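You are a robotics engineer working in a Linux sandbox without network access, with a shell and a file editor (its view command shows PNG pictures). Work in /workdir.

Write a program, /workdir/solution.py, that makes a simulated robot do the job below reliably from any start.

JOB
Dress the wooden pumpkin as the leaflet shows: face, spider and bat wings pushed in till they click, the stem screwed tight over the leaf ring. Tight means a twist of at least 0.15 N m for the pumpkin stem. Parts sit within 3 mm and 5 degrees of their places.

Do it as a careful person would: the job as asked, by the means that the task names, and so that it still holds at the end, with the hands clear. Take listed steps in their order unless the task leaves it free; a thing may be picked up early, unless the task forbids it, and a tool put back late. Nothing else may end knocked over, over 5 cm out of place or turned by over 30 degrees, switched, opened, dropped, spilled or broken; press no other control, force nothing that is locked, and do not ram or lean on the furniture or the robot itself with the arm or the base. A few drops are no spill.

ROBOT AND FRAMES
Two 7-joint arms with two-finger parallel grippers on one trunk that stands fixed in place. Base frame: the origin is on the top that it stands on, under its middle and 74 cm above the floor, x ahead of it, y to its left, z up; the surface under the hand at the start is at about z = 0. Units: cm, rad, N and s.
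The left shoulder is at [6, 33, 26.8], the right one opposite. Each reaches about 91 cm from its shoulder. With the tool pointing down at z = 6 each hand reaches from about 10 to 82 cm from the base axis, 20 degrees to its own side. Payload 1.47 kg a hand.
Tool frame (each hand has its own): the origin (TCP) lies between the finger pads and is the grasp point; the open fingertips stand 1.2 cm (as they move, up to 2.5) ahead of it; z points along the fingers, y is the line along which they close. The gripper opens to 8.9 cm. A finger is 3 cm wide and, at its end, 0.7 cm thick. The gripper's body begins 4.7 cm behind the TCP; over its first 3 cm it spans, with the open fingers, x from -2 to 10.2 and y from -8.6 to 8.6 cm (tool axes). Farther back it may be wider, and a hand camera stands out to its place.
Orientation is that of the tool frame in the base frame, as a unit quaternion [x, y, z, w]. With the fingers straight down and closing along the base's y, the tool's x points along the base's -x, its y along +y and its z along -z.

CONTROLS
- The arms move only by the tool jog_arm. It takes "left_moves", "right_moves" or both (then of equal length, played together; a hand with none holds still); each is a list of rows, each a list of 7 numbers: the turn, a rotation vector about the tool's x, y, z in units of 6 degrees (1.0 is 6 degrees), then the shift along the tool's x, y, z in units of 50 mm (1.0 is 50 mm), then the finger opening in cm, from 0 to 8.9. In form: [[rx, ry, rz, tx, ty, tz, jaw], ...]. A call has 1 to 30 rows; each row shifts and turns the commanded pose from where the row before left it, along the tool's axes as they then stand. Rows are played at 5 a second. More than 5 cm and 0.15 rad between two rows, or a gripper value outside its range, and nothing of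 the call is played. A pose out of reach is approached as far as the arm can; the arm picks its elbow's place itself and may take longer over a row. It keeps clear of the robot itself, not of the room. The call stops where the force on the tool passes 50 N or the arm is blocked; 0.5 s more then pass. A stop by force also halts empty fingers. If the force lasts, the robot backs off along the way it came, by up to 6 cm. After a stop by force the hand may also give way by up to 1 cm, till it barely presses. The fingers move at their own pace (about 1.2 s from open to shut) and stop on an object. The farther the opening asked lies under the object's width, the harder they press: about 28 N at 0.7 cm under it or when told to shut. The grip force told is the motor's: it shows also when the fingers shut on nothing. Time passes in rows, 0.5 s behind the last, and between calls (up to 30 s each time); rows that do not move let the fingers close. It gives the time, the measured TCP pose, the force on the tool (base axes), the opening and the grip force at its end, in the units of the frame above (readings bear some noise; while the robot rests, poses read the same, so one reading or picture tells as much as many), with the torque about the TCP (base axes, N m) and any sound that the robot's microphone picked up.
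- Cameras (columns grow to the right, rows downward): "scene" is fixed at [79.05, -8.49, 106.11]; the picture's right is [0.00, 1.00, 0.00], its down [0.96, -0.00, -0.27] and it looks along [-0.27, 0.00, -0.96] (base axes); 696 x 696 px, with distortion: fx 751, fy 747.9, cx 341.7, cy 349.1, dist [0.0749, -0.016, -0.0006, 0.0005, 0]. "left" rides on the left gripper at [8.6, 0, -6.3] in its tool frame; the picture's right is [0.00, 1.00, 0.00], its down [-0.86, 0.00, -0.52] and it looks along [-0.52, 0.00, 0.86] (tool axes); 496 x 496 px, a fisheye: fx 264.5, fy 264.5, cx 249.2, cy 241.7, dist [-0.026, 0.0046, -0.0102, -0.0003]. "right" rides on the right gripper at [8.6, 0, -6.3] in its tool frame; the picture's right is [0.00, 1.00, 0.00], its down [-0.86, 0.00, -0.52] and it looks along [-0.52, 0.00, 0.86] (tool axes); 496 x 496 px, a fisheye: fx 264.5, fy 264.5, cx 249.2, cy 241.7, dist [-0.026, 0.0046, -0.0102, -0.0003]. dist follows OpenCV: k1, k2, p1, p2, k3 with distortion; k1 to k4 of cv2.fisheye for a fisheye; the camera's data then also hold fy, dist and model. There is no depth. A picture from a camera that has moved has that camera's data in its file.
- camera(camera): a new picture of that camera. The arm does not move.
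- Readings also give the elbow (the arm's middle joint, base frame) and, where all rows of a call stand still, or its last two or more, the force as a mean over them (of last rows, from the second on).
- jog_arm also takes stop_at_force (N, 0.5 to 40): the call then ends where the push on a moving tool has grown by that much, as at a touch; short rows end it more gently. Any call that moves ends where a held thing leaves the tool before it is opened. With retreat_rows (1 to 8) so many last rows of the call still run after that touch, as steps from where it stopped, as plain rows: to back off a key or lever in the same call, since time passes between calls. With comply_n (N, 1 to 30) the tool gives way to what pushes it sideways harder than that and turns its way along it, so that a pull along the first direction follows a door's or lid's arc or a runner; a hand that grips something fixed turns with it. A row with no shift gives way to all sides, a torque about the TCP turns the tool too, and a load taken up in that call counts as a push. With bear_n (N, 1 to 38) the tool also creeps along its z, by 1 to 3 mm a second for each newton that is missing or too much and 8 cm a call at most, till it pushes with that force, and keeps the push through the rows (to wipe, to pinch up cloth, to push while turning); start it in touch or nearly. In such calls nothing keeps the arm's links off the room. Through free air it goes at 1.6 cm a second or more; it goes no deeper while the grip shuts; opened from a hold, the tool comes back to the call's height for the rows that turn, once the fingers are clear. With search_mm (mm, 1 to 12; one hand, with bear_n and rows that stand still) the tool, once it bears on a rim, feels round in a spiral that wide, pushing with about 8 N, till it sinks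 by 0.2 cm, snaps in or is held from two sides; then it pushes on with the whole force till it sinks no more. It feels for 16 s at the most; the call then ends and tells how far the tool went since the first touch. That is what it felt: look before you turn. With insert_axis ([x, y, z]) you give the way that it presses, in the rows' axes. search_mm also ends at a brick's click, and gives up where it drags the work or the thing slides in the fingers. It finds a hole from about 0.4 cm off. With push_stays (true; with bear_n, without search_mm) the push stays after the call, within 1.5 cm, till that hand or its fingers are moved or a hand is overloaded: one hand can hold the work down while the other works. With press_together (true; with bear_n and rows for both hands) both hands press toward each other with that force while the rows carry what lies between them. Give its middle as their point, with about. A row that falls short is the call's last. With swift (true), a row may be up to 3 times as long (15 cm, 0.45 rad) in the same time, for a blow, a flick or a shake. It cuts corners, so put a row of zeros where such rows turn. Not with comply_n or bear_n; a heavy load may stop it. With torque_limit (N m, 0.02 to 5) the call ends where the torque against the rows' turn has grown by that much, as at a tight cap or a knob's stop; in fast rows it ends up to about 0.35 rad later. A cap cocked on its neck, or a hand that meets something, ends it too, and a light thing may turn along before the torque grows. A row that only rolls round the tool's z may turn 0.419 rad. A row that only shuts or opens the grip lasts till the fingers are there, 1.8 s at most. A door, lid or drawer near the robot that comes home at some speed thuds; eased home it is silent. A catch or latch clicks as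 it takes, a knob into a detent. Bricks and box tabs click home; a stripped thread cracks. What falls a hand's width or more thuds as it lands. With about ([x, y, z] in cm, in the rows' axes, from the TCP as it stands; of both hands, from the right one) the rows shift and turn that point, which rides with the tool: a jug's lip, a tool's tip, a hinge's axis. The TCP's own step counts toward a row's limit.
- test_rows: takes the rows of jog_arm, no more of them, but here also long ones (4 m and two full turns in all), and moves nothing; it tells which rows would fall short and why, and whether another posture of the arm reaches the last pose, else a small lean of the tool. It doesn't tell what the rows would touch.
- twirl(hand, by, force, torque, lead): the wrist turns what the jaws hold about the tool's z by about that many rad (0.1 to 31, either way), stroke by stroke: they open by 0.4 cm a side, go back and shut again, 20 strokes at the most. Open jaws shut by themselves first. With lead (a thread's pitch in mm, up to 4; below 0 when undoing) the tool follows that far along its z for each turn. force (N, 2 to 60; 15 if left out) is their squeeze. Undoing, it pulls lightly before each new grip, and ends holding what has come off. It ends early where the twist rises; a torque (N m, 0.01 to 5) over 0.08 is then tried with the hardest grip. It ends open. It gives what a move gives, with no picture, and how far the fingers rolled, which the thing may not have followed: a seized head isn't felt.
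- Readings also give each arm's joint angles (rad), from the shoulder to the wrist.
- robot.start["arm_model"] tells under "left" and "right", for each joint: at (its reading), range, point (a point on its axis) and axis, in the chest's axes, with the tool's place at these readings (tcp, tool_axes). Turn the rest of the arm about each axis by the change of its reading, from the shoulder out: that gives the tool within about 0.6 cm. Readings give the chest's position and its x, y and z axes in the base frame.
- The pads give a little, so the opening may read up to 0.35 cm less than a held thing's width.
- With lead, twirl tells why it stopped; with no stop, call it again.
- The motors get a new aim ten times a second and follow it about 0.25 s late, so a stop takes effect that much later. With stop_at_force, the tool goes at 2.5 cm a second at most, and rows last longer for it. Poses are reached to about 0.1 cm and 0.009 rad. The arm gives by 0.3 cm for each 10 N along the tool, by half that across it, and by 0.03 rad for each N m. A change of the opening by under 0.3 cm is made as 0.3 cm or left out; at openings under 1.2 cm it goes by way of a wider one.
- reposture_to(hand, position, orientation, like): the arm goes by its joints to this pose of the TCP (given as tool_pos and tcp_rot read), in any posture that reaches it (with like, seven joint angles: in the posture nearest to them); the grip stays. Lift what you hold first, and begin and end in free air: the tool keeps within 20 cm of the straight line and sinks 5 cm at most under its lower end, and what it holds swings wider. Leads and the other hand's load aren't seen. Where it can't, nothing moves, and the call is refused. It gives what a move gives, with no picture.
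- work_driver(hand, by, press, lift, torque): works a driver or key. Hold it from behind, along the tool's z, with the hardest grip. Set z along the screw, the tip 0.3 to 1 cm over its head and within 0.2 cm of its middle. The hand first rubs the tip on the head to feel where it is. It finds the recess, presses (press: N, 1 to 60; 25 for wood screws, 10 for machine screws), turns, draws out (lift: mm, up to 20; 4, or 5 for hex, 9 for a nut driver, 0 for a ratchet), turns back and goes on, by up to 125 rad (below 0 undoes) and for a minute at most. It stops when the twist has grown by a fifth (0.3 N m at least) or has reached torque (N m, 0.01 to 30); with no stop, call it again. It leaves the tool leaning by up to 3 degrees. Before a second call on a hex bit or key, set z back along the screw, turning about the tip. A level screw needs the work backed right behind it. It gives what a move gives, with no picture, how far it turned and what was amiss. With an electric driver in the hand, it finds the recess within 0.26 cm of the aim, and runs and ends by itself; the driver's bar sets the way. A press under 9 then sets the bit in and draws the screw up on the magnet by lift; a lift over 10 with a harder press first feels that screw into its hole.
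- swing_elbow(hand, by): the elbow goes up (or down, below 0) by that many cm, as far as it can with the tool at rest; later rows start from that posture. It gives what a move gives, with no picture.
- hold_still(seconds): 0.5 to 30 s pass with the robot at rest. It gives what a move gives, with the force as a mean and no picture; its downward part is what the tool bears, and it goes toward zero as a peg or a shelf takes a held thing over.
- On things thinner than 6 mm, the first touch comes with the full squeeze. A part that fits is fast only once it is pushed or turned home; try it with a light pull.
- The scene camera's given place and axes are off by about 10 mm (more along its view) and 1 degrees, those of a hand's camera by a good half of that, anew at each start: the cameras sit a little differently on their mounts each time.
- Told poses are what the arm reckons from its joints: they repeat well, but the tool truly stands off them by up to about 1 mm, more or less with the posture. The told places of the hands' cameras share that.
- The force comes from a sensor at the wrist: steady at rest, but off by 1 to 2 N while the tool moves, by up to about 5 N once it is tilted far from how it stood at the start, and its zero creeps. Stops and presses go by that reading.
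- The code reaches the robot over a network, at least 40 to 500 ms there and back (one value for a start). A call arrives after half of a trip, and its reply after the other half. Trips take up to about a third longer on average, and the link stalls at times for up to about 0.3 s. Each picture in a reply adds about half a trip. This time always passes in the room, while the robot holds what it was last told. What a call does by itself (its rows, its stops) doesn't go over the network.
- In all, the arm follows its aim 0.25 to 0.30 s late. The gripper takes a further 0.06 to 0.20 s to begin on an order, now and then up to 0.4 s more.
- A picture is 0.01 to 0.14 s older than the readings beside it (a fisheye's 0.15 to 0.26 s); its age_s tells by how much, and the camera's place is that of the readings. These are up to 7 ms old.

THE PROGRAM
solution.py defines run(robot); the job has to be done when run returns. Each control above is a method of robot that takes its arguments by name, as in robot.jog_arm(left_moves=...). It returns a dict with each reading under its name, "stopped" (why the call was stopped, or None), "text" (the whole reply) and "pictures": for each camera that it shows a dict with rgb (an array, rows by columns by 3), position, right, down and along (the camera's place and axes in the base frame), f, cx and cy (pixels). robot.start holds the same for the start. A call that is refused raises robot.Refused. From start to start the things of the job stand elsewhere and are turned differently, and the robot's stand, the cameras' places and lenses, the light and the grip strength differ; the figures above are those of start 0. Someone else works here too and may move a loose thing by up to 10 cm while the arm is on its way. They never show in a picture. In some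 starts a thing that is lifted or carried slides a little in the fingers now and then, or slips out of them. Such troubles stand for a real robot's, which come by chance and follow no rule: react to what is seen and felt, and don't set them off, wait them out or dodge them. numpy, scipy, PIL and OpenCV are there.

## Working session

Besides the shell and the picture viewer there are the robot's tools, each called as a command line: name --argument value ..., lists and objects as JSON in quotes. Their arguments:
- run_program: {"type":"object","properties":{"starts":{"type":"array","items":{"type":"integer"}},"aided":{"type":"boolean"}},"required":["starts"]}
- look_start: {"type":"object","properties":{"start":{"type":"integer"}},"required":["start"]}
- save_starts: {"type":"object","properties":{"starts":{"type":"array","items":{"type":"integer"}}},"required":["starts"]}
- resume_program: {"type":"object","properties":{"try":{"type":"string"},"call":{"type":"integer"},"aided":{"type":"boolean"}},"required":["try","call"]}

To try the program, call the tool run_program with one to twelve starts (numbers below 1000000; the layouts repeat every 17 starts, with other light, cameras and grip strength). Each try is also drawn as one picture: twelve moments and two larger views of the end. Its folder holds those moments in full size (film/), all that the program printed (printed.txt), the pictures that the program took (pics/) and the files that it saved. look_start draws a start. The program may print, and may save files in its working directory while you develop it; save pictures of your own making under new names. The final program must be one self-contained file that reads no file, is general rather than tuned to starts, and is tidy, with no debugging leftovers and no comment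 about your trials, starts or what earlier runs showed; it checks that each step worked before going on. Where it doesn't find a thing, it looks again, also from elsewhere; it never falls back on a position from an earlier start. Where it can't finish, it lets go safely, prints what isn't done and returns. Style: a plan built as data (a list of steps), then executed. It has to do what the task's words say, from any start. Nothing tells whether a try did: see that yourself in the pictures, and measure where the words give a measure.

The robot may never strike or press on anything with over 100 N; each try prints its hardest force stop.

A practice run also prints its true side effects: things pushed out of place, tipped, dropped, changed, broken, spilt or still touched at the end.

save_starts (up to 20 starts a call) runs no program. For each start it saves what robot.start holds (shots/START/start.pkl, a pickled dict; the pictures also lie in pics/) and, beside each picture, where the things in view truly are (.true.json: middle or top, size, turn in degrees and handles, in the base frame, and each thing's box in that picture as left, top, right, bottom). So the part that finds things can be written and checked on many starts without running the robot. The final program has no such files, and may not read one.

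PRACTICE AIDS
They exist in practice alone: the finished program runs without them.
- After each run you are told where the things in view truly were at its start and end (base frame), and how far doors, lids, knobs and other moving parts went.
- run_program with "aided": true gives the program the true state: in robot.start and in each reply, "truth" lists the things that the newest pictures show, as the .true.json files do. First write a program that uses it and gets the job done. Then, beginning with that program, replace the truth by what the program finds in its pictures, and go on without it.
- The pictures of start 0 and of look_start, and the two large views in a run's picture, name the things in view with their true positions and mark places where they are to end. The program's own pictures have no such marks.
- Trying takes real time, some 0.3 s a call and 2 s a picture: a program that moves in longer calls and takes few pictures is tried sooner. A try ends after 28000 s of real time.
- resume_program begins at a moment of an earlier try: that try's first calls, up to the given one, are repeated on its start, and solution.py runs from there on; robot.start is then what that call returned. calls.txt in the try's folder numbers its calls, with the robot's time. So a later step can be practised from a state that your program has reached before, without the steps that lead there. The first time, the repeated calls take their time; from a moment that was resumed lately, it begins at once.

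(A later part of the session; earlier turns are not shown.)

```bash
cd /workdir/dev && cat m00_head.py m10_geom.py m20_shapes.py m30_view.py
```

```text
"""Dress the wooden peg pumpkin as its leaflet shows."""

import collections
import functools
import itertools

import cv2
import numpy as np
from scipy import ndimage
from scipy.sparse.csgraph import dijkstra
from scipy.spatial import ConvexHull, cKDTree
from scipy.spatial.distance import cdist
from scipy.spatial.transform import Rotation

# ---------------------------------------------------------------- geometry

HANDS = ("left", "right")
X, Y, Z = np.eye(3)


def other(hand):
    return HANDS[hand == "left"]


def side_of(hand):
    return 1.0 if hand == "left" else -1.0


def unit(v):
    v = np.asarray(v, float)
    return v / np.maximum(np.linalg.norm(v, axis=-1, keepdims=True), 1e-12)


def wrap(angle):
    return (angle + np.pi) % (2 * np.pi) - np.pi


def heading(angle):
    return np.array([np.cos(angle), np.sin(angle), 0.0])


def turn(vector):
    return Rotation.from_rotvec(vector).as_matrix()


def turn_vector(R):
    return Rotation.from_matrix(R[..., :3, :3]).as_rotvec()


def pose(R=None, p=(0.0, 0.0, 0.0)):
    T = np.eye(4)
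    if R is not None:
        T[:3, :3] = R
    T[:3, 3] = p
    return T


def shift(p):
    return pose(None, p)


def spin(vector):
    return pose(turn(vector))


def inv(T):
    return pose(T[:3, :3].T, -T[:3, :3].T @ T[:3, 3])


def apply(T, points):
    return np.asarray(points, float) @ T[:3, :3].T + T[:3, 3]


def frame(z, x):
    """Axes with the given z, and x as near to the given one as can be."""
    z = unit(z)
    x = unit(np.asarray(x, float) - z * np.dot(x, z))
    return np.column_stack([x, np.cross(z, x), z])


def nudge(T, step):
    """The pose shifted by step[:3] and turned by step[3:], in its own axes."""
    return T @ pose(turn(step[3:]), step[:3])


def gap(A, B):
    """Distance and angle between two poses."""
    D = inv(A) @ B
    return np.linalg.norm(D[:3, 3]), np.linalg.norm(turn_vector(D))


def between(A, B, share):
    D = inv(A) @ B
    return A @ pose(turn(turn_vector(D) * share), D[:3, 3] * share)


def yaw_of(T):
    return np.arctan2(T[1, 0], T[0, 0])


def upright(x, y, yaw, z=0.0):
    return pose(turn(Z * yaw), (x, y, z))


def downward(p, yaw):
    """Tool pose with the fingers down and the camera toward the heading yaw."""
    return pose(frame(-Z, heading(yaw)), p)
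# ---------------------------------------------------------------- shapes

AIR, DARK, WHITE, PEG, ORANGE, HOLE, PURPLE, GREEN, BROWN, WOOD, PAPER, UNKNOWN = range(12)


class Shape:
    """A solid made of convex pieces, each given as (material, points)."""

    def __init__(self, pieces, spacing=0.14):
        self.pieces = [(material, np.asarray(points, float)) for material, points in pieces]
        self.materials = np.array([material for material, _ in pieces])
        self.hulls = [ConvexHull(points) for _, points in self.pieces]
        planes = [np.unique(hull.equations.round(7), axis=0) for hull in self.hulls]
        self.planes = np.vstack(planes)
        self.starts = np.cumsum([0] + [len(p) for p in planes[:-1]])
        self.corners = np.vstack([hull.points[hull.vertices] for hull in self.hulls])
        self.middle = (self.corners.min(0) + self.corners.max(0)) / 2
        self.half = self.corners.max(0) - self.middle
        self.radius = np.linalg.norm(self.corners - self.middle, axis=1).max()
        self.spacing = spacing

    def edges(self):
        """Dots along all edges: place, direction, the two faces' normals, material, length."""
        rows = []
        for material, hull in zip(self.materials, self.hulls):
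            for face, k in np.argwhere(hull.neighbors > np.arange(len(hull.neighbors))[:, None]):
                n1, n2 = hull.equations[[face, hull.neighbors[face, k]], :3]
                if n1 @ n2 < 0.99999:
                    a, b = hull.points[np.delete(hull.simplices[face], k)]
                    length = np.linalg.norm(b - a)
                    count = max(1, round(length / self.spacing))
                    rest = [*unit(b - a), *n1, *n2, material, length / count]
                    rows += [[*(a + (b - a) * (i + 0.5) / count), *rest] for i in range(count)]
        rows = np.array(rows)
        return (*np.split(rows[:, :12], 4, axis=1), rows[:, 12].astype(int), rows[:, 13])

    def skin(self):
        """Points spread over the surface."""
        step, points = 2 * self.spacing, []
        for hull in self.hulls:
            for a, b, c in hull.points[hull.simplices]:
                n = int(max(np.linalg.norm([a - b, b - c, c - a], axis=1)) / step * 1.5) + 1
                i, j = np.triu_indices(n + 1)
                points.append(a + np.outer(i, b - a) / n + np.outer(n - j, c - a) / n)
        points = np.vstack([self.edges[0], *points])
        first = np.unique(np.round(points / step), axis=0, return_index=True)[1]
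        return np.vstack([np.unique(self.corners, axis=0), points[first]])

    def fences(self):
        """Each piece's faces, with more planes laid against its corners."""
        ways = unit(np.delete(box(*[(-1, 0, 1)] * 3), 13, axis=0))
        faces = np.split(self.planes, self.starts[1:])
        return np.vstack([np.r_[own, np.c_[ways, -(points @ ways.T).max(0)]]
                          for own, (_, points) in zip(faces, self.pieces)]).T.copy()

    def distance(self, points):
        """A close lower bound of each point's distance from the solid; below zero inside it."""
        starts = self.starts + 26 * np.arange(len(self.starts))
        return np.maximum.reduceat(points @ self.fences[:3] + self.fences[3], starts, axis=-1).min(-1)

    def cast(self, eye, rays):
        """How far each ray goes until it meets the solid, and the material that it meets."""
        depth, material = np.full(len(rays), np.inf), np.full(len(rays), AIR)
        near = np.linalg.norm(np.cross(self.middle - eye, rays), axis=1) < self.radius
        if near.any():
            slope = rays[near] @ self.planes[:, :3].T + 1e-12
            t = -(self.planes[:, :3] @ eye + self.planes[:, 3]) / slope
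            enter = np.maximum.reduceat(np.where(slope < 0, t, 0.0), self.starts, axis=1)
            leave = np.minimum.reduceat(np.where(slope > 0, t, np.inf), self.starts, axis=1)
            enter[enter >= leave] = np.inf
            depth[near] = enter.min(1)
            material[near] = np.where(np.isfinite(depth[near]), self.materials[enter.argmin(1)], AIR)
        return depth, material


def box(x, y, z):
    return np.array(list(itertools.product(x, y, z)), float)


def prism(outline, low, high):
    return np.array([(x, y, z) for x, y in outline for z in (low, high)], float)


def lathe(profile, sides=24, phase=0.0):
    angles = phase + np.arange(sides) * 2 * np.pi / sides
    return np.array([r * heading(a) + z * Z for r, z in profile for a in angles])


def oblong(half_x, half_y):
    return [(x, y) for x in (-half_x, half_x) for y in (-half_y, half_y)]


def disc(radius):
    return lathe([(radius, 0.0)], 20)[:, :2]


def room_round(solids, centres, radii=0.0, enough=3.0):
    """How far balls stay from the table and from (shape, pose) pairs."""
    radii = np.broadcast_to(radii, centres.shape[:-1])
    room = np.minimum(centres[..., 2] - radii, enough)
    for shape, T in solids:
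        local = (centres - T[:3, 3]) @ T[:3, :3]
        near = (np.abs(local - shape.middle) - shape.half).max(-1) < radii + enough
        if near.any():
            room[near] = np.minimum(room[near], shape.distance(local[near]) - radii[near])
    return room
# ---------------------------------------------------------------- pictures


def ramp(value, zero, one):
    return np.clip((value - zero) / (one - zero), 0.0, 1.0)


def likeness(material, colour):
    """How well colours (scaled so that the table's green is 1) match a material, from 0 to 1."""
    red, green, blue = np.moveaxis(colour + 0.04, -1, 0)
    warm, cold = np.log(red / green), np.log(blue / green)
    if material == DARK:
        black = ramp(red - blue, 0.27, 0.13) * ramp(green, 0.5, 0.35)
        grey = ramp(cold - warm, -0.42, -0.22) * ramp(green, 1.1, 0.7)
        return np.maximum(black, grey) * ramp(cold, 0.4, 0.2) * ramp(green - red, 0.12, 0.05)
    if material in (WHITE, PAPER):
        return ramp(cold - warm, -0.58, -0.34) * ramp(green, 0.4, 0.7) * ramp(np.abs(warm - 0.08), 0.24, 0.14)
    if material in (PEG, WOOD):
        return ramp(cold - warm, -0.25, -0.5) * ramp(red - blue, 0.08, 0.2) * ramp(np.abs(warm - 0.28), 0.33, 0.2)
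    if material == ORANGE:
        return ramp(warm, 0.38, 0.55) * ramp(cold, 0.0, -0.3) * ramp(red, 0.3, 0.5)
    if material == HOLE:
        return np.maximum(ramp(warm, 0.45, 0.25), ramp(red, 0.55, 0.35))
    if material == PURPLE:
        return ramp(cold, -0.1, 0.25) * ramp(warm, 0.1, 0.25)
    if material == GREEN:
        return ramp(warm, 0.1, -0.15) * ramp(cold, -0.2, -0.45)
    if material == BROWN:
        return ramp(warm - 0.25 * green, 0.22, 0.36) * ramp(cold, -0.2, -0.5) * ramp(red, 1.35, 1.1)
    return np.ones_like(red)


class View:
    """One picture, with the lens and the place of the camera that took it."""

    def __init__(self, picture):
        self.rgb = np.asarray(picture["rgb"])
        self.focal = np.array([picture["f"], picture.get("fy", picture["f"])])
        self.centre = np.array([picture["cx"], picture["cy"]])
        self.dist = np.r_[np.asarray(picture.get("dist", []), float), np.zeros(5)][:5]
        self.fisheye = picture.get("model") == "fisheye"
        self.told = pose(frame(picture["along"], picture["right"]), picture["position"])
        self.place = self.told
        self.covers = []
        self.slack = 0.03

    @property
    def eye(self):
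        return self.place[:3, 3]

    def bend(self, theta):
        t2, k = theta * theta, self.dist
        return theta * (1 + t2 * (k[0] + t2 * (k[1] + t2 * (k[2] + t2 * k[3]))))

    def local_pixels(self, p):
        if self.fisheye:
            r = np.maximum(np.hypot(p[..., 0], p[..., 1]), 1e-9)
            theta = np.arctan2(r, p[..., 2])
            edge = np.minimum(theta, 1.3)
            flat = p[..., :2] * ((self.bend(edge) + theta - edge) / r)[..., None]
        else:
            x, y = np.moveaxis(np.clip(p[..., :2] / np.maximum(p[..., 2:], 1e-6), -1.2, 1.2), -1, 0)
            k1, k2, p1, p2, k3 = self.dist
            r2 = x * x + y * y
            gain = 1 + r2 * (k1 + r2 * (k2 + r2 * k3))
            flat = np.stack([x * gain + 2 * p1 * x * y + p2 * (r2 + 2 * x * x),
                             y * gain + p1 * (r2 + 2 * y * y) + 2 * p2 * x * y], -1)
        return flat * self.focal + self.centre

    def pixels(self, points):
        return self.local_pixels((points - self.eye) @ self.place[:3, :3])

    def local_rays(self, pixels):
        pixels = np.asarray(pixels, float)
        flat = (pixels - self.centre) / self.focal
        if self.fisheye:
            r = np.maximum(np.linalg.norm(flat, axis=-1, keepdims=True), 1e-9)
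            table = np.linspace(0, 1.3, 600)
            theta = np.interp(r, self.bend(table), table)
            return np.concatenate([flat / r * np.sin(theta), np.cos(theta)], -1)
        ray = np.concatenate([flat, np.ones_like(flat[..., :1])], -1)
        for _ in range(6):
            ray[..., :2] += (pixels - self.local_pixels(ray)) / self.focal
        return unit(ray)

    def rays(self, pixels):
        return self.local_rays(pixels) @ self.place[:3, :3].T

    def on_level(self, pixels, height):
        rays = self.rays(pixels)
        return self.eye + rays * (height - self.eye[2]) / np.minimum(rays[..., 2:], -1e-3)

    def frames(self, pixels, border=4):
        inside = ((pixels > border) & (pixels < np.array(self.rgb.shape[1::-1]) - 1 - border)).all(-1)
        if self.fisheye:
            inside &= np.linalg.norm(pixels - self.centre, axis=-1) < self.focal[0] - border
        return inside

    def shows(self, points, covers=()):
        """Which points lie in the picture with nothing in front of them."""
        seen = self.frames(self.pixels(points))
        to = points[seen] - self.eye
        depth = first_hit([*self.covers, *covers], self.eye, unit(to))[0]
        seen[seen] = depth > np.linalg.norm(to, axis=1) - 0.3
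        return seen

    def colours(self):
        """The picture with the light's strength and cast taken out, going by the table's wood."""
        image = cv2.GaussianBlur(self.rgb.astype(np.float32), (0, 0), 0.6)
        pixels = self.pixels(box(np.arange(25, 70, 1.5), np.arange(-55, 55, 1.5), [0]))
        pixels = pixels[self.frames(pixels)].astype(int)
        dots = np.vstack([image[pixels[:, 1], pixels[:, 0]], image[::24, ::24].reshape(-1, 3)]) + 1
        warm, cold = np.log(dots[:, 0] / dots[:, 1]), np.log(dots[:, 2] / dots[:, 1])
        wooden = (np.abs(warm - 0.27) < 0.2) & (cold < -0.25) & (cold > -1.0) & (dots[:, 1] > 40)
        if wooden.sum() < 20:
            return image / 110
        cast = np.clip(np.median((warm + 0.35 * cold)[wooden]) - 0.085, -0.12, 0.12)
        return image / (np.median(dots[wooden, 1]) * np.exp([cast, 0, -cast / 2])).astype(np.float32)

    def colour_at(self, pixels):
        flat = pixels.reshape(-1, pixels.shape[-2], 2).astype(np.float32)
        found = cv2.remap(self.colours, flat, None, cv2.INTER_LINEAR, borderMode=cv2.BORDER_REPLICATE)
        return found.reshape(*pixels.shape[:-1], 3)


def first_hit(solids, eye, rays):
    """Depth and material of what each ray meets first among (shape, pose) pairs."""
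    depth, material = np.full(len(rays), np.inf), np.full(len(rays), AIR)
    for shape, T in solids:
        d, m = shape.cast((eye - T[:3, 3]) @ T[:3, :3], rays @ T[:3, :3])
        material = np.where(d < depth, m, material)
        depth = np.minimum(d, depth)
    return depth, material


# ---------------------------------------------------------------- fitting outlines

Outline = collections.namedtuple("Outline", "points outward inner outer weight")
Fit = collections.namedtuple("Fit", "pose support length doubt")


def outline(shape, T, view, covers=(), skip=()):
    """The visible borders between materials of a placed shape, in the shape's own axes."""
    points, along, n1, n2, inner, length = shape.edges
    eye = apply(inv(T), view.eye)
    to = points - eye
    keep = ((to * n1).sum(1) * (to * n2).sum(1) < 0) & ~np.isin(inner, (UNKNOWN, *skip))
    keep[keep] = view.frames(view.pixels(apply(T, points[keep])), 8)
    points, inner, depth = points[keep], inner[keep], np.linalg.norm(to[keep], axis=1)
    rays = unit(to[keep])
    across = np.cross(rays, along[keep])
    outward = unit(across) * np.sign((across * (n1 + n2)[keep]).sum(1, keepdims=True))
    weight = length[keep] * np.linalg.norm(across, axis=1) / depth * view.focal[0]
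    probes = unit(np.vstack([rays + outward * k / view.focal[0] for k in (0.02, 2.0, -2.0)]))
    own_depth, own = (a.reshape(3, -1) for a in shape.cast(eye, probes))
    far_depth, far = (a.reshape(3, -1) for a in first_hit([*view.covers, *covers], view.eye, probes @ T[:3, :3].T))
    hidden = (own_depth[0] < depth - 0.05) | (far_depth < depth - 0.25).any(0)
    outer = np.where(own[:2] == AIR, far[:2], own[:2])
    keep = ~hidden & (own[2] == inner) & (outer[0] == outer[1]) & (outer[1] != inner) & (outer[1] != UNKNOWN)
    return Outline(points[keep], outward[keep], inner[keep], outer[1][keep], weight[keep])


def find_edges(line, T, view, reach):
    """Seek each border point across its border: normal, pixel found, how far off, and trust."""
    at = view.pixels(apply(T, line.points))
    normal = unit(view.pixels(apply(T, line.points + 0.01 * line.outward)) - at)
    steps = np.arange(-reach - 3, reach + 3.1, 0.5)
    colour = view.colour_at(at[:, None] + steps[:, None] * normal[:, None])
    inside, outside = np.ones(colour.shape[:2]), np.ones(colour.shape[:2])
    for inner, outer in set(zip(line.inner, line.outer)):
        rows = (line.inner == inner) & (line.outer == outer)
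        inside[rows] = likeness(inner, colour[rows])
        if outer not in (AIR, WOOD, PEG):
            outside[rows] = likeness(outer, colour[rows])
        elif inner not in (PEG, WOOD):
            outside[rows] = 1 - inside[rows]
    tone = np.sqrt(colour + 0.25)
    contrast = np.linalg.norm(tone[:, 8:-4] - tone[:, 4:-8], axis=2)
    slope = np.linalg.norm(colour[:, 7:-5] - colour[:, 5:-7], axis=2)
    before, after = (ndimage.uniform_filter1d(a, 3, axis=1) for a in (inside, outside))
    quality = contrast / (contrast + 0.1) * (0.15 + before[:, 2:-10] * after[:, 10:-2]) / 1.15
    peak = (slope[:, 1:-1] >= slope[:, :-2]) & (slope[:, 1:-1] > slope[:, 2:])
    offsets = steps[6:-6]
    best = 1 + (peak * quality[:, 1:-1] * np.exp(-0.7 * (offsets[1:-1] / reach) ** 2)).argmax(1)
    rows = np.arange(len(best))
    a, b, c = (slope[rows, best + k] for k in (-1, 0, 1))
    off = offsets[best] + 0.5 * np.clip((c - a) / np.maximum(2 * (2 * b - a - c), 1e-9), -0.5, 0.5)
    return normal, at + normal * off[:, None], off, ramp(quality[rows, best], 0.08, 0.4) * peak[rows, best - 1]


def fit_outline(shape, guess, views, spread, axes=None, covers=(), skip=(), reaches=(8, 5, 3, 2), centre=None):
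    """Move a shape until its borders lie on the pictures' edges.

    spread holds how far it may shift along and turn about the given axes (the base's by default).
    """
    anchor = pose(axes, apply(guess, shape.middle if centre is None else centre))
    rest = inv(anchor) @ guess
    scale = np.r_[spread, np.repeat([view.slack for view in views], 3)]
    x, T = np.zeros(len(scale)), guess
    information = np.eye(len(x))
    support = length = 0.0
    for reach in reaches:
        found = []
        for i, view in enumerate(views):
            placed = shift((x * scale)[6 + 3 * i:9 + 3 * i]) @ T
            line = outline(shape, placed, view, covers, skip)
            if len(line.points):
                found.append((i, line, *find_edges(line, placed, view, reach)))
        if not found:
            return Fit(guess, 0.0, 0.0, np.array(spread))

        def misses(x):
            step = x * scale
            moved = nudge(anchor, step[:6]) @ rest
            return np.concatenate([
                ((views[i].pixels(apply(moved, line.points) + step[6 + 3 * i:9 + 3 * i]) - pixel) * normal).sum(1)
                for i, line, normal, pixel, _, _ in found])

        lengths = np.concatenate([f[1].weight for f in found])
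        trust = np.concatenate([f[5] for f in found])
        start, miss = x, misses(x)
        J = np.column_stack([(misses(x + 1e-3 * e) - miss) / 1e-3 for e in np.eye(len(x))])
        for tolerance in np.geomspace(reach, max(0.7, reach / 4), 5):
            weight = lengths * trust / (1 + ((miss + J @ (x - start)) / tolerance) ** 2) ** 2
            information = J.T @ (J * weight[:, None]) + np.eye(len(x))
            x = start - np.linalg.solve(information, J.T @ (weight * miss) + start)
        T = nudge(anchor, (x * scale)[:6]) @ rest
        length = lengths.sum()
        support = (lengths * trust * np.exp(-0.5 * ((miss + J @ (x - start)) / 0.9) ** 2)).sum() / length
    return Fit(T, support, length, np.sqrt(np.diag(np.linalg.inv(information)))[:6] * scale[:6])
```

```bash
cd /workdir/dev && cat m40_arm.py m50_rig.py devwrap.py e6.py
```

```text
# ---------------------------------------------------------------- arms and hands

WIDE = 8.8
MOUNT = pose(frame([-0.5172, 0.0, 0.8559], Y), (8.6, 0.0, -6.3))
PAD = 1.5


def fingertip(opening):
    """How far the fingertips stand ahead of the TCP."""
    return np.sqrt(5.5 ** 2 - (opening / 2 - 0.9) ** 2) - 3.0


@functools.lru_cache(maxsize=None)
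def gripper_in_steps(millimetres):
    h, tip = millimetres / 20, fingertip(millimetres / 10)
    out = min(h + 5.1, 8.7)
    finger = [box((-1.55, 1.55), (h, h + 0.68), (tip - 4.0, tip)),
              box((-0.85, 0.85), (h, h + 1.3), (tip - 4.3, tip - 1.05)),
              np.vstack([box((-1.4, 1.4), (h + 0.2, h + 1.9), (tip - 3.7,)), box((-1.4, 1.4), (0.5, 4.0), (-7.0,)),
                         box((-0.8, 0.8), (out,), (-3.5 - 0.4 * h, -7.2)), box((-0.8, 0.8), (5.0,), (-8.6,))])]
    body = [np.vstack([box((-2.1, 2.1), (-4.3, 4.3), (-4.6,)), box((-2.2, 2.2), (-5.1, 5.1), (-5.5, -11.0)),
                       lathe([(4.0, -12.0), (4.0, -18.0)], 8)]),
            box((-5.6, -2.5), (-1.7, 1.7), (-11.6, -7.9)),
            apply(MOUNT, box((-1.7, 1.7), (-1.7, 1.7), (-2.9, -1.0))),
            np.vstack([box((3.5,), (-0.6, 0.6), (-12.6, -11.2)), box((9.0,), (-0.6, 0.6), (-9.6, -8.4))])]
    mirrored = [piece * (1, -1, 1) for piece in finger]
    return Shape([(UNKNOWN, piece) for piece in finger + mirrored + body], 0.25)


def gripper(opening):
    return gripper_in_steps(int(round(10 * max(opening, 0.0))))


def hand_balls(opening):
    """Balls (x, y, z, radius) that cover a hand, in its tool frame."""
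    h, tip = opening / 2, fingertip(opening)
    half = [(x, h + 0.55, tip - back, 1.15) for x in (-0.85, 0.85) for back in (0.6, 1.9, 3.2)]
    half += [(0, h + 1.6, tip - 5.2, 1.9), (0, min(h + 3.3, 6.8), -5.2 - 0.25 * h, 2.2),
             (0, 3.0, -6.8, 3.0), (0, 0.8, -6.8, 3.0), (0, 1.7, -11.0, 4.1)]
    middle = [(0, 0, -15.5, 5.0), (-4.0, 0, -9.8, 2.8), (9.4, 0, -7.6, 2.6), (6.3, 0, -10.3, 1.8)]
    return np.vstack([half, np.array(half) * (1, -1, 1, 1), middle])


class Arm:
    """Kinematics and bulk of one arm. All methods work on batches of postures."""

    # Balls round the links of the upright arm: link, x and z from the shoulder, radius.
    BULK = [(1, 0, 0, 9), (1, 0, 9, 7.5), (1, 0, 17, 6), (2, 2, 24, 7), (2, 5.3, 29.3, 9), (3, 0, 35, 8),
            (3, -2.5, 42, 6), (3, -2.5, 48, 5.5), (4, -2.5, 53, 6.5), (4, -2.5, 58, 8), (4, -2.5, 63.5, 8.5),
            (5, -9, 64, 6), (5, -10.1, 68.5, 5)]
    SEEDS = [(0, 0.2, swivel, 1.8, roll, bend, 0) for swivel in (0, -0.8, 0.8)
             for roll, bend in ((0, 1.0), (-1.5, 1.2), (1.5, 1.2), (0, -0.8))]

    def __init__(self, model, chest):
        self.at = np.array(model["at"])
        self.low, self.high = np.array(model["range"]).T
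        self.low[3] = 0.45
        self.points = apply(chest, model["point"])
        self.axes = unit(np.array(model["axis"]) @ chest[:3, :3].T)
        self.tool = chest @ pose(frame(model["tool_axes"][2], model["tool_axes"][0]), model["tcp"])
        self.skew = np.cross(np.eye(3), self.axes[:, None, :])
        self.shoulder = self.points[0]
        straight = self.links(np.zeros(7))[0]
        self.owners = [link for link, *_ in self.BULK]
        self.centres = np.array([apply(inv(straight[k]), self.shoulder + (x, 0, z)) for k, x, z, _ in self.BULK])
        self.radii = np.array([radius for *_, radius in self.BULK], float)

    def links(self, q):
        """How each link is displaced from the model's posture."""
        d = (np.atleast_2d(q) - self.at)[:, :, None, None]
        R = np.eye(3) + np.sin(d) * self.skew + (1 - np.cos(d)) * (self.skew @ self.skew)
        A = np.zeros(R.shape[:2] + (4, 4))
        A[..., :3, :3] = R
        A[..., :3, 3] = self.points - np.einsum("njab,jb->nja", R, self.points)
        A[..., 3, 3] = 1
        for j in range(1, 7):
            A[:, j] = A[:, j - 1] @ A[:, j]
        return A

    def forward(self, q):
        return self.links(q)[:, 6] @ self.tool

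    def balls(self, q, hand):
        """Centres and radii of the links' balls followed by the given ones of the hand."""
        A = self.links(q)[:, self.owners + [6] * len(hand)]
        centres = np.vstack([self.centres, apply(self.tool, hand[:, :3])])
        return np.einsum("njab,jb->nja", A[..., :3, :3], centres) + A[..., :3, 3], np.r_[self.radii, hand[:, 3]]

    def strain(self, q):
        """How awkward postures are, and the slope of that."""
        squeeze = np.maximum(0, 0.6 - (self.high - q)) - np.maximum(0, 0.6 - (q - self.low))
        ease = np.array([0.05, 0.2, 0.5, 0, 0.05, 0, 0])
        flipped = np.minimum(q - 0.3, 0) * np.eye(7)[5]
        return (4 * squeeze ** 2 + ease * q ** 2 + flipped ** 2).sum(-1), 8 * squeeze + 2 * ease * q + 2 * flipped

    def solve(self, goals, q, rounds, relax=0.0, wrapping=False):
        """Postures near q that reach the goals, and whether they do."""
        for _ in range(rounds):
            A = self.links(q)
            T = A[:, 6] @ self.tool
            axes = np.einsum("njab,jb->nja", A[..., :3, :3], self.axes)
            points = np.einsum("njab,jb->nja", A[..., :3, :3], self.points) + A[..., :3, 3]
            Jt = np.concatenate([np.cross(axes, T[:, None, :3, 3] - points) / 30, axes], 2)
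            J = Jt.transpose(0, 2, 1)
            miss = np.c_[(goals[..., :3, 3] - T[:, :3, 3]) / 30,
                         turn_vector(goals[..., :3, :3] @ T[:, :3, :3].transpose(0, 2, 1))]
            drift = -relax * self.strain(q)[1][..., None]
            step = (drift + Jt @ np.linalg.solve(J @ Jt + 1e-3 * np.eye(6), miss[..., None] - J @ drift))[..., 0]
            q = q + step * np.minimum(1, 0.6 / np.maximum(np.abs(step).max(1, keepdims=True), 1e-9))
            if wrapping:
                q = np.c_[np.clip(q, self.low + 0.1, self.high - 0.1)[:, :6], wrap(q[:, 6])]
            else:
                q = np.clip(q, self.low + 0.1, self.high - 0.1)
        return q, np.linalg.norm(miss, axis=1) < 3e-3

    def reach(self, goals, near):
        """Many postures for each of the goals: the goal's number and the posture."""
        seeds = np.tile(np.vstack([self.SEEDS, near]), (len(goals), 1, 1))
        wrists = goals[:, :3, 3] - 24 * goals[:, :3, 2] - self.shoulder
        seeds[:, :-1, 0] = np.arctan2(wrists[:, 1:2], wrists[:, :1]) * np.sign(self.axes[0, 2]) - seeds[:, :-1, 2]
        which = np.repeat(np.arange(len(goals)), seeds.shape[1])
        q = self.solve(goals[which], seeds.reshape(-1, 7), 8, wrapping=True)[0]
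        q = self.solve(goals[which], q, 10, relax=0.15)[0]
        q, good = self.solve(goals[which], q, 5)
        return which[good], q[good]
# ---------------------------------------------------------------- the robot in its room


class Setback(Exception):
    """A step did not work out; it may be tried again."""


class Thing:
    """Something on the table. While held or fitted, its pose is relative to its carrier."""

    def __init__(self, kind, shape, place):
        self.kind, self.shape, self.pose = kind, shape, place
        self.carrier = None


class Rig:
    """Moves the robot, keeping it clear of the things that it knows of."""

    def __init__(self, robot):
        self.robot = robot
        self.reading = robot.start
        chest = pose(np.array(robot.start["chest axes"]).T, robot.start["chest position"])
        self.arms = {hand: Arm(robot.start["arm_model"][hand], chest) for hand in HANDS}
        self.jaw = dict.fromkeys(HANDS, WIDE)
        self.mount = dict.fromkeys(HANDS, MOUNT)
        self.sightings = {hand: [] for hand in HANDS}
        self.things = []
        self.settled = True
        self.random = np.random.default_rng(0)
        posts = [(0, 0, 6.0, 120)] + [(*arm.shoulder[:2], 7.0, 18) for arm in self.arms.values()]
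        self.stand = Shape([(UNKNOWN, lathe([(r, 0), (r, top)], 8) + (x, y, 0)) for x, y, r, top in posts], 2)

    # -- readings

    def call(self, name, **arguments):
        self.reading = getattr(self.robot, name)(**arguments)
        self.settled = name == "hold_still"
        return self.reading

    def told_tool(self, hand):
        R = Rotation.from_quat(self.reading[f"{hand}_tcp_rot"]).as_matrix()
        return pose(R, self.reading[f"{hand}_tool_pos"])

    def tool(self, hand):
        """The tool's pose, with the readings' offset from the hand camera's place taken out."""
        T = self.told_tool(hand)
        if not self.sightings[hand]:
            return T
        told, seen = np.array(self.sightings[hand][-20:]).transpose(1, 0, 2, 3)
        if np.allclose(T[:3, :3], told[-1, :3, :3], atol=0.003) and gap(T, told[-1])[0] < 0.025:
            return seen[-1]
        lean = turn_vector(seen[:, :3, :3] @ told[:, :3, :3].transpose(0, 2, 1)).mean(0)
        return pose(turn(lean) @ T[:3, :3], T[:3, 3] + (seen - told)[:, :3, 3].mean(0))

    def joints(self, hand):
        return np.array(self.reading[f"{hand}_joint angles"])

    def opening(self, hand):
        return self.reading[f"{hand}_grip_width"]

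    def force(self, hand):
        return np.array(self.reading.get(f"{hand}_mean force", self.reading[f"{hand}_contact_force"]))

    def settle(self):
        if not self.settled:
            self.call("hold_still", seconds=0.5)

    def picture(self, camera):
        self.settle()
        view = View(self.robot.camera(camera=camera)["pictures"][camera])
        if camera in HANDS:
            view.tool = view.told @ inv(MOUNT)
            view.place = view.tool @ self.mount[camera]
            view.opening = self.opening(camera)
            self.sightings[camera].append((self.told_tool(camera), view.tool))
        view.covers = [(gripper(self.opening(hand)), self.tool(hand)) for hand in HANDS]
        return view

    # -- what is where

    def place_of(self, thing):
        if thing.carrier is None:
            return thing.pose
        return (self.tool(thing.carrier) if thing.carrier in HANDS else self.place_of(thing.carrier)) @ thing.pose

    def pass_to(self, thing, carrier):
        place = self.place_of(thing)
        thing.carrier, thing.pose = carrier, np.eye(4)
        thing.pose = inv(self.place_of(thing)) @ place

    def load(self, hand):
        return next((thing for thing in self.things if thing.carrier == hand), None)

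    def solids(self, *but):
        return [(thing.shape, self.place_of(thing)) for thing in self.things if thing not in but]

    def bulk(self, hand, opening=None):
        balls = hand_balls(self.opening(hand) if opening is None else opening)
        load = self.load(hand)
        if load is None:
            return balls
        cells = np.unique(np.round(load.shape.skin / 1.2), axis=0) * 1.2
        return np.vstack([balls, np.c_[apply(load.pose, cells), np.full(len(cells), 0.6)]])

    def room(self, hand, q, balls, partner=None):
        """How far an arm in the postures q stays from the things, from itself and from the other arm."""
        centres, radii = self.arms[hand].balls(q, balls)
        solids = [*self.solids(self.load(hand)), (self.stand, np.eye(4))]
        room = room_round(solids, centres[:, 2:], radii[2:]).min(1)
        partner = self.joints(other(hand)) if partner is None else partner
        theirs, sizes = self.arms[other(hand)].balls(partner, self.bulk(other(hand)))
        apart = cdist(centres.reshape(-1, 3), theirs[0]) - sizes
        room = np.minimum(room, (apart.min(1).reshape(len(centres), -1) - radii).min(1))
        inner, outer = slice(0, 8), slice(len(Arm.BULK) - 2, None)
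        own = np.linalg.norm(centres[:, inner, None] - centres[:, None, outer], axis=3)
        return np.minimum(room, (own - radii[inner, None] - radii[outer] + 2.5).min((1, 2)))

    # -- planning

    def postures(self, hand, paths, partner=None):
        """For each list of tool poses: the cost and the best posture from which the arm can follow it."""
        arm, now = self.arms[hand], self.joints(hand)
        paths = np.array(paths)
        costs, best = np.full(len(paths), np.inf), np.zeros((len(paths), 7))
        which, first = arm.reach(paths[:, 0], now)
        if not len(which):
            return costs, best
        q, worst = first, np.zeros(len(which))
        for k in range(paths.shape[1]):
            q, good = arm.solve(paths[which, k], q, 6 if k else 1)
            room = self.room(hand, q, np.zeros((0, 4)), partner)
            worst = np.maximum(worst, np.where(good & (room > 0.5), arm.strain(q)[0] + 0.2 * (3 - room), np.inf))
        worst += 0.08 * np.abs(first - now).max(1)
        for i in np.argsort(-worst):
            costs[which[i]], best[which[i]] = worst[i], first[i]
        return costs, best

    def route(self, hand, goal, shunned):
        """Postures that lead to the goal through free air."""
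        arm, start, balls = self.arms[hand], self.joints(hand), self.bulk(hand)
        ends = np.array([start, goal])
        tools, tight = arm.forward(ends), self.room(hand, ends, balls)
        nodes = [ends]
        for up, back, aside in ((0, 5, 0), (6, 0, 0), (4, 10, 0), (14, 0, 0), (8, 5, 10), (22, 0, 5), (14, 5, 22)):
            raised = shift((0, aside * side_of(hand), up)) @ tools @ shift(-back * Z)
            nodes.append(arm.solve(raised, ends, 8)[0])
        for end in ends:
            nodes += [[np.r_[0, -0.3, 0, 2.0, 0, 1.4, end[6]]], [np.r_[end[0], -0.2, 0, 1.7, 0, 1.5, end[6]]]]
        mix = self.random.uniform(size=(40, 1))
        nodes.append(mix * start + (1 - mix) * goal + self.random.normal((0, -0.3, 0, -0.2, 0, 0.2, 0), 0.3, (40, 7)))
        nodes = np.vstack(nodes)
        nodes[2:] = np.clip(nodes[2:], arm.low + 0.12, arm.high - 0.12)
        nodes = np.vstack([ends, nodes[2:][self.room(hand, nodes[2:], balls) > 2.0]])

        def passable(i, j):
            count = int(np.abs(nodes[j] - nodes[i]) @ (60, 60, 45, 55, 25, 27, 11) / 2.0) + 3
            share = np.linspace(0, 1, count)[:, None]
            q = nodes[i] * (1 - share) + nodes[j] * share
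            tcp = arm.forward(q)[:, :3, 3]
            if tcp[:, 2].min() < tcp[[0, -1], 2].min() - 3 or tcp[:, 0].max() > max(62, *tcp[[0, -1], 0] + 1):
                return False
            if np.linalg.norm(tcp - tcp[0] * (1 - share) - tcp[-1] * share, axis=1).max() > 15:
                return False
            away = np.linalg.norm(tcp[:, None] - tools[:, :3, 3], axis=2)
            return (self.room(hand, q, balls) > np.minimum(1.5, (tight - 0.25 + 0.15 * away).min(1))).all()

        costs = np.abs(nodes[:, None] - nodes).max(2) + 1.2
        costs[0, 1] = costs[1, 0] = 0 if shunned else costs[0, 1]
        costs *= self.random.uniform(1, 1 + shunned, costs.shape)
        checked = set()
        for _ in range(400):
            before = dijkstra(costs, indices=0, return_predecessors=True)[1]
            if before[1] < 0:
                break
            path = [1]
            while path[0]:
                path.insert(0, before[path[0]])
            for leg in zip(path, path[1:]):
                if leg not in checked and not passable(*leg):
                    costs[leg] = costs[leg[::-1]] = 0
                    break
                checked.add(leg)
            else:
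                return nodes[path[1:]]
        raise Setback(f"the {hand} arm finds no free way")

    # -- moving

    def travel(self, hand, goal):
        """Take an arm to a posture."""
        for attempt in range(4):
            try:
                for q in self.route(hand, goal, attempt):
                    T = self.arms[hand].forward(q)[0]
                    turned = Rotation.from_matrix(T[:3, :3]).as_quat().tolist()
                    if self.call("reposture_to", hand=hand, position=T[:3, 3].tolist(), orientation=turned,
                                 like=q.tolist())["stopped"]:
                        raise Setback(f"the {hand} arm was stopped on its way")
                return
            except self.robot.Refused:
                continue
        raise Setback(f"the {hand} arm refuses every way")

    def go(self, hand, paths, penalties=0.0):
        """Go to the beginning of the easiest of several tool paths; tells which one that is."""
        if not len(paths):
            raise Setback(f"the {hand} hand has no room")
        costs, postures = self.postures(hand, paths)
        costs = costs + penalties + np.where(self.room(hand, postures, self.bulk(hand)) > 0.2, 0, np.inf)
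        best = int(np.argmin(costs))
        if not np.isfinite(costs[best]):
            raise Setback(f"the {hand} arm cannot get there")
        self.travel(hand, postures[best])
        return best

    def jog(self, hand, *steps, pace=2.0, spin_pace=0.12, rest=0, **options):
        """Move a tool through steps, each a pose relative to the one before. pace is in cm a row."""
        rows = []
        for step in steps:
            vector = turn_vector(step)
            count = int(np.ceil(max(np.linalg.norm(step[:3, 3]) / pace, np.linalg.norm(vector) / spin_pace, 1e-6)))
            rows += [[*vector / count / np.radians(6), *turn(-vector * i / count) @ step[:3, 3] / count / 5]
                     for i in range(count)]
        rows = [[*map(float, row), float(self.jaw[hand])] for row in rows + [[0] * 6] * rest]
        for first in range(0, len(rows), 30):
            if self.call("jog_arm", **{f"{hand}_moves": rows[first:first + 30]}, **options)["stopped"]:
                break
        return self.reading

    def glide(self, hand, *goals, **options):
        """Move a tool in straight lines through poses."""
        poses = [self.tool(hand), *goals]
        return self.jog(hand, *[inv(a) @ b for a, b in zip(poses, goals)], **options)

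    def set_jaw(self, hand, opening):
        if opening != self.jaw[hand]:
            self.jaw[hand] = opening
            self.jog(hand, rest=1)
        return self.opening(hand)

    def park(self, hand):
        """Bring a hand out of the way of the other."""
        if np.abs(self.joints(hand) - self.parked(hand)).max() > 0.2:
            self.travel(hand, self.parked(hand))

    def parked(self, hand):
        return np.r_[-0.1, -0.35, 0, 2.15, 0, 1.34, np.clip(self.joints(hand)[6], -2, 2)]
import pickle, time, os, traceback
np.set_printoptions(precision=2,suppress=True,linewidth=170)
class Logged:
    def __init__(s,robot):
        s.r=robot; s.log=[]; s.start=dict(robot.start); s.Refused=robot.Refused; s.t0=time.time(); s.n0=0; s.truth=robot.start.get('truth')
        if 'arm_model' not in s.start: s.start['arm_model']=pickle.load(open('/workdir/shots/0/start.pkl','rb'))['arm_model']
    def __getattr__(s,name):
        def f(**k):
            t=time.time()
            try: r=getattr(s.r,name)(**k)
            except s.Refused as e:
                dbg('REFUSED',name,e); s.log.append(('refused',k,{},0)); raise
            s.log.append((name,k,r,time.time()-t))
            if r.get('truth') and name=='camera': s.truth=r['truth']
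            extra=[l for l in r['text'].split('\n') if l and not l.startswith(('left_','right_','chest','clock','taken')) and 'allow a turn' not in l]
            if extra: dbg('   <%s>'%name,' | '.join(extra).replace("; the commanded pose now lies on the row's line, as far along as the tool got",''))
            return r
        return f
    def n(s): return s.n0+sum(l[0]!='refused' for l in s.log)
    def save(s):
        pickle.dump([('start',{},s.start,0)]+s.log,open('log.pkl','wb'))
        print('real %.0f s, in calls %.0f s, pictures %d'%(time.time()-s.t0,sum(l[3] for l in s.log),sum(l[0]=='camera' for l in s.log)))
ROBOT=None
def dbg(*a):
    with open('dbg.txt','a') as f: print('[%d]'%(ROBOT.n() if ROBOT else 0),*[('%.2f'%x if isinstance(x,float) else x) for x in a],file=f)
def p6(T): return np.r_[T[:3,3],np.degrees(turn_vector(T))]
SURVEY=[((46,36,27),-90,0,WIDE),((52,34,24),0,0,WIDE),((50,22,24),90,0,WIDE),((48,12,27),10,-10,3.0),((47,20,20),-70,-25,3.0),((50,24,20),140,-25,WIDE)]
def run(robot):
    global ROBOT
    ROBOT=robot=Logged(robot); rig=Rig(robot)
    try:
        rig.things=[Thing('unknown',Shape([(UNKNOWN,box((10,28),(-34,34),(0,27))),(UNKNOWN,box((10,80),(-70,70),(0,14.5)))],2),np.eye(4))]
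        for h in HANDS: rig.park(h)
        rig.picture('scene')
        for h in HANDS:
            s=side_of(h)
            for (x,y,z),yaw,lean,w in SURVEY:
                rig.go(h,[[downward((x,s*y,z),s*np.radians(yaw))@spin(-Y*np.radians(lean))]])
                rig.set_jaw(h,w); rig.picture(h)
            rig.park(h)
    finally: robot.save()
```

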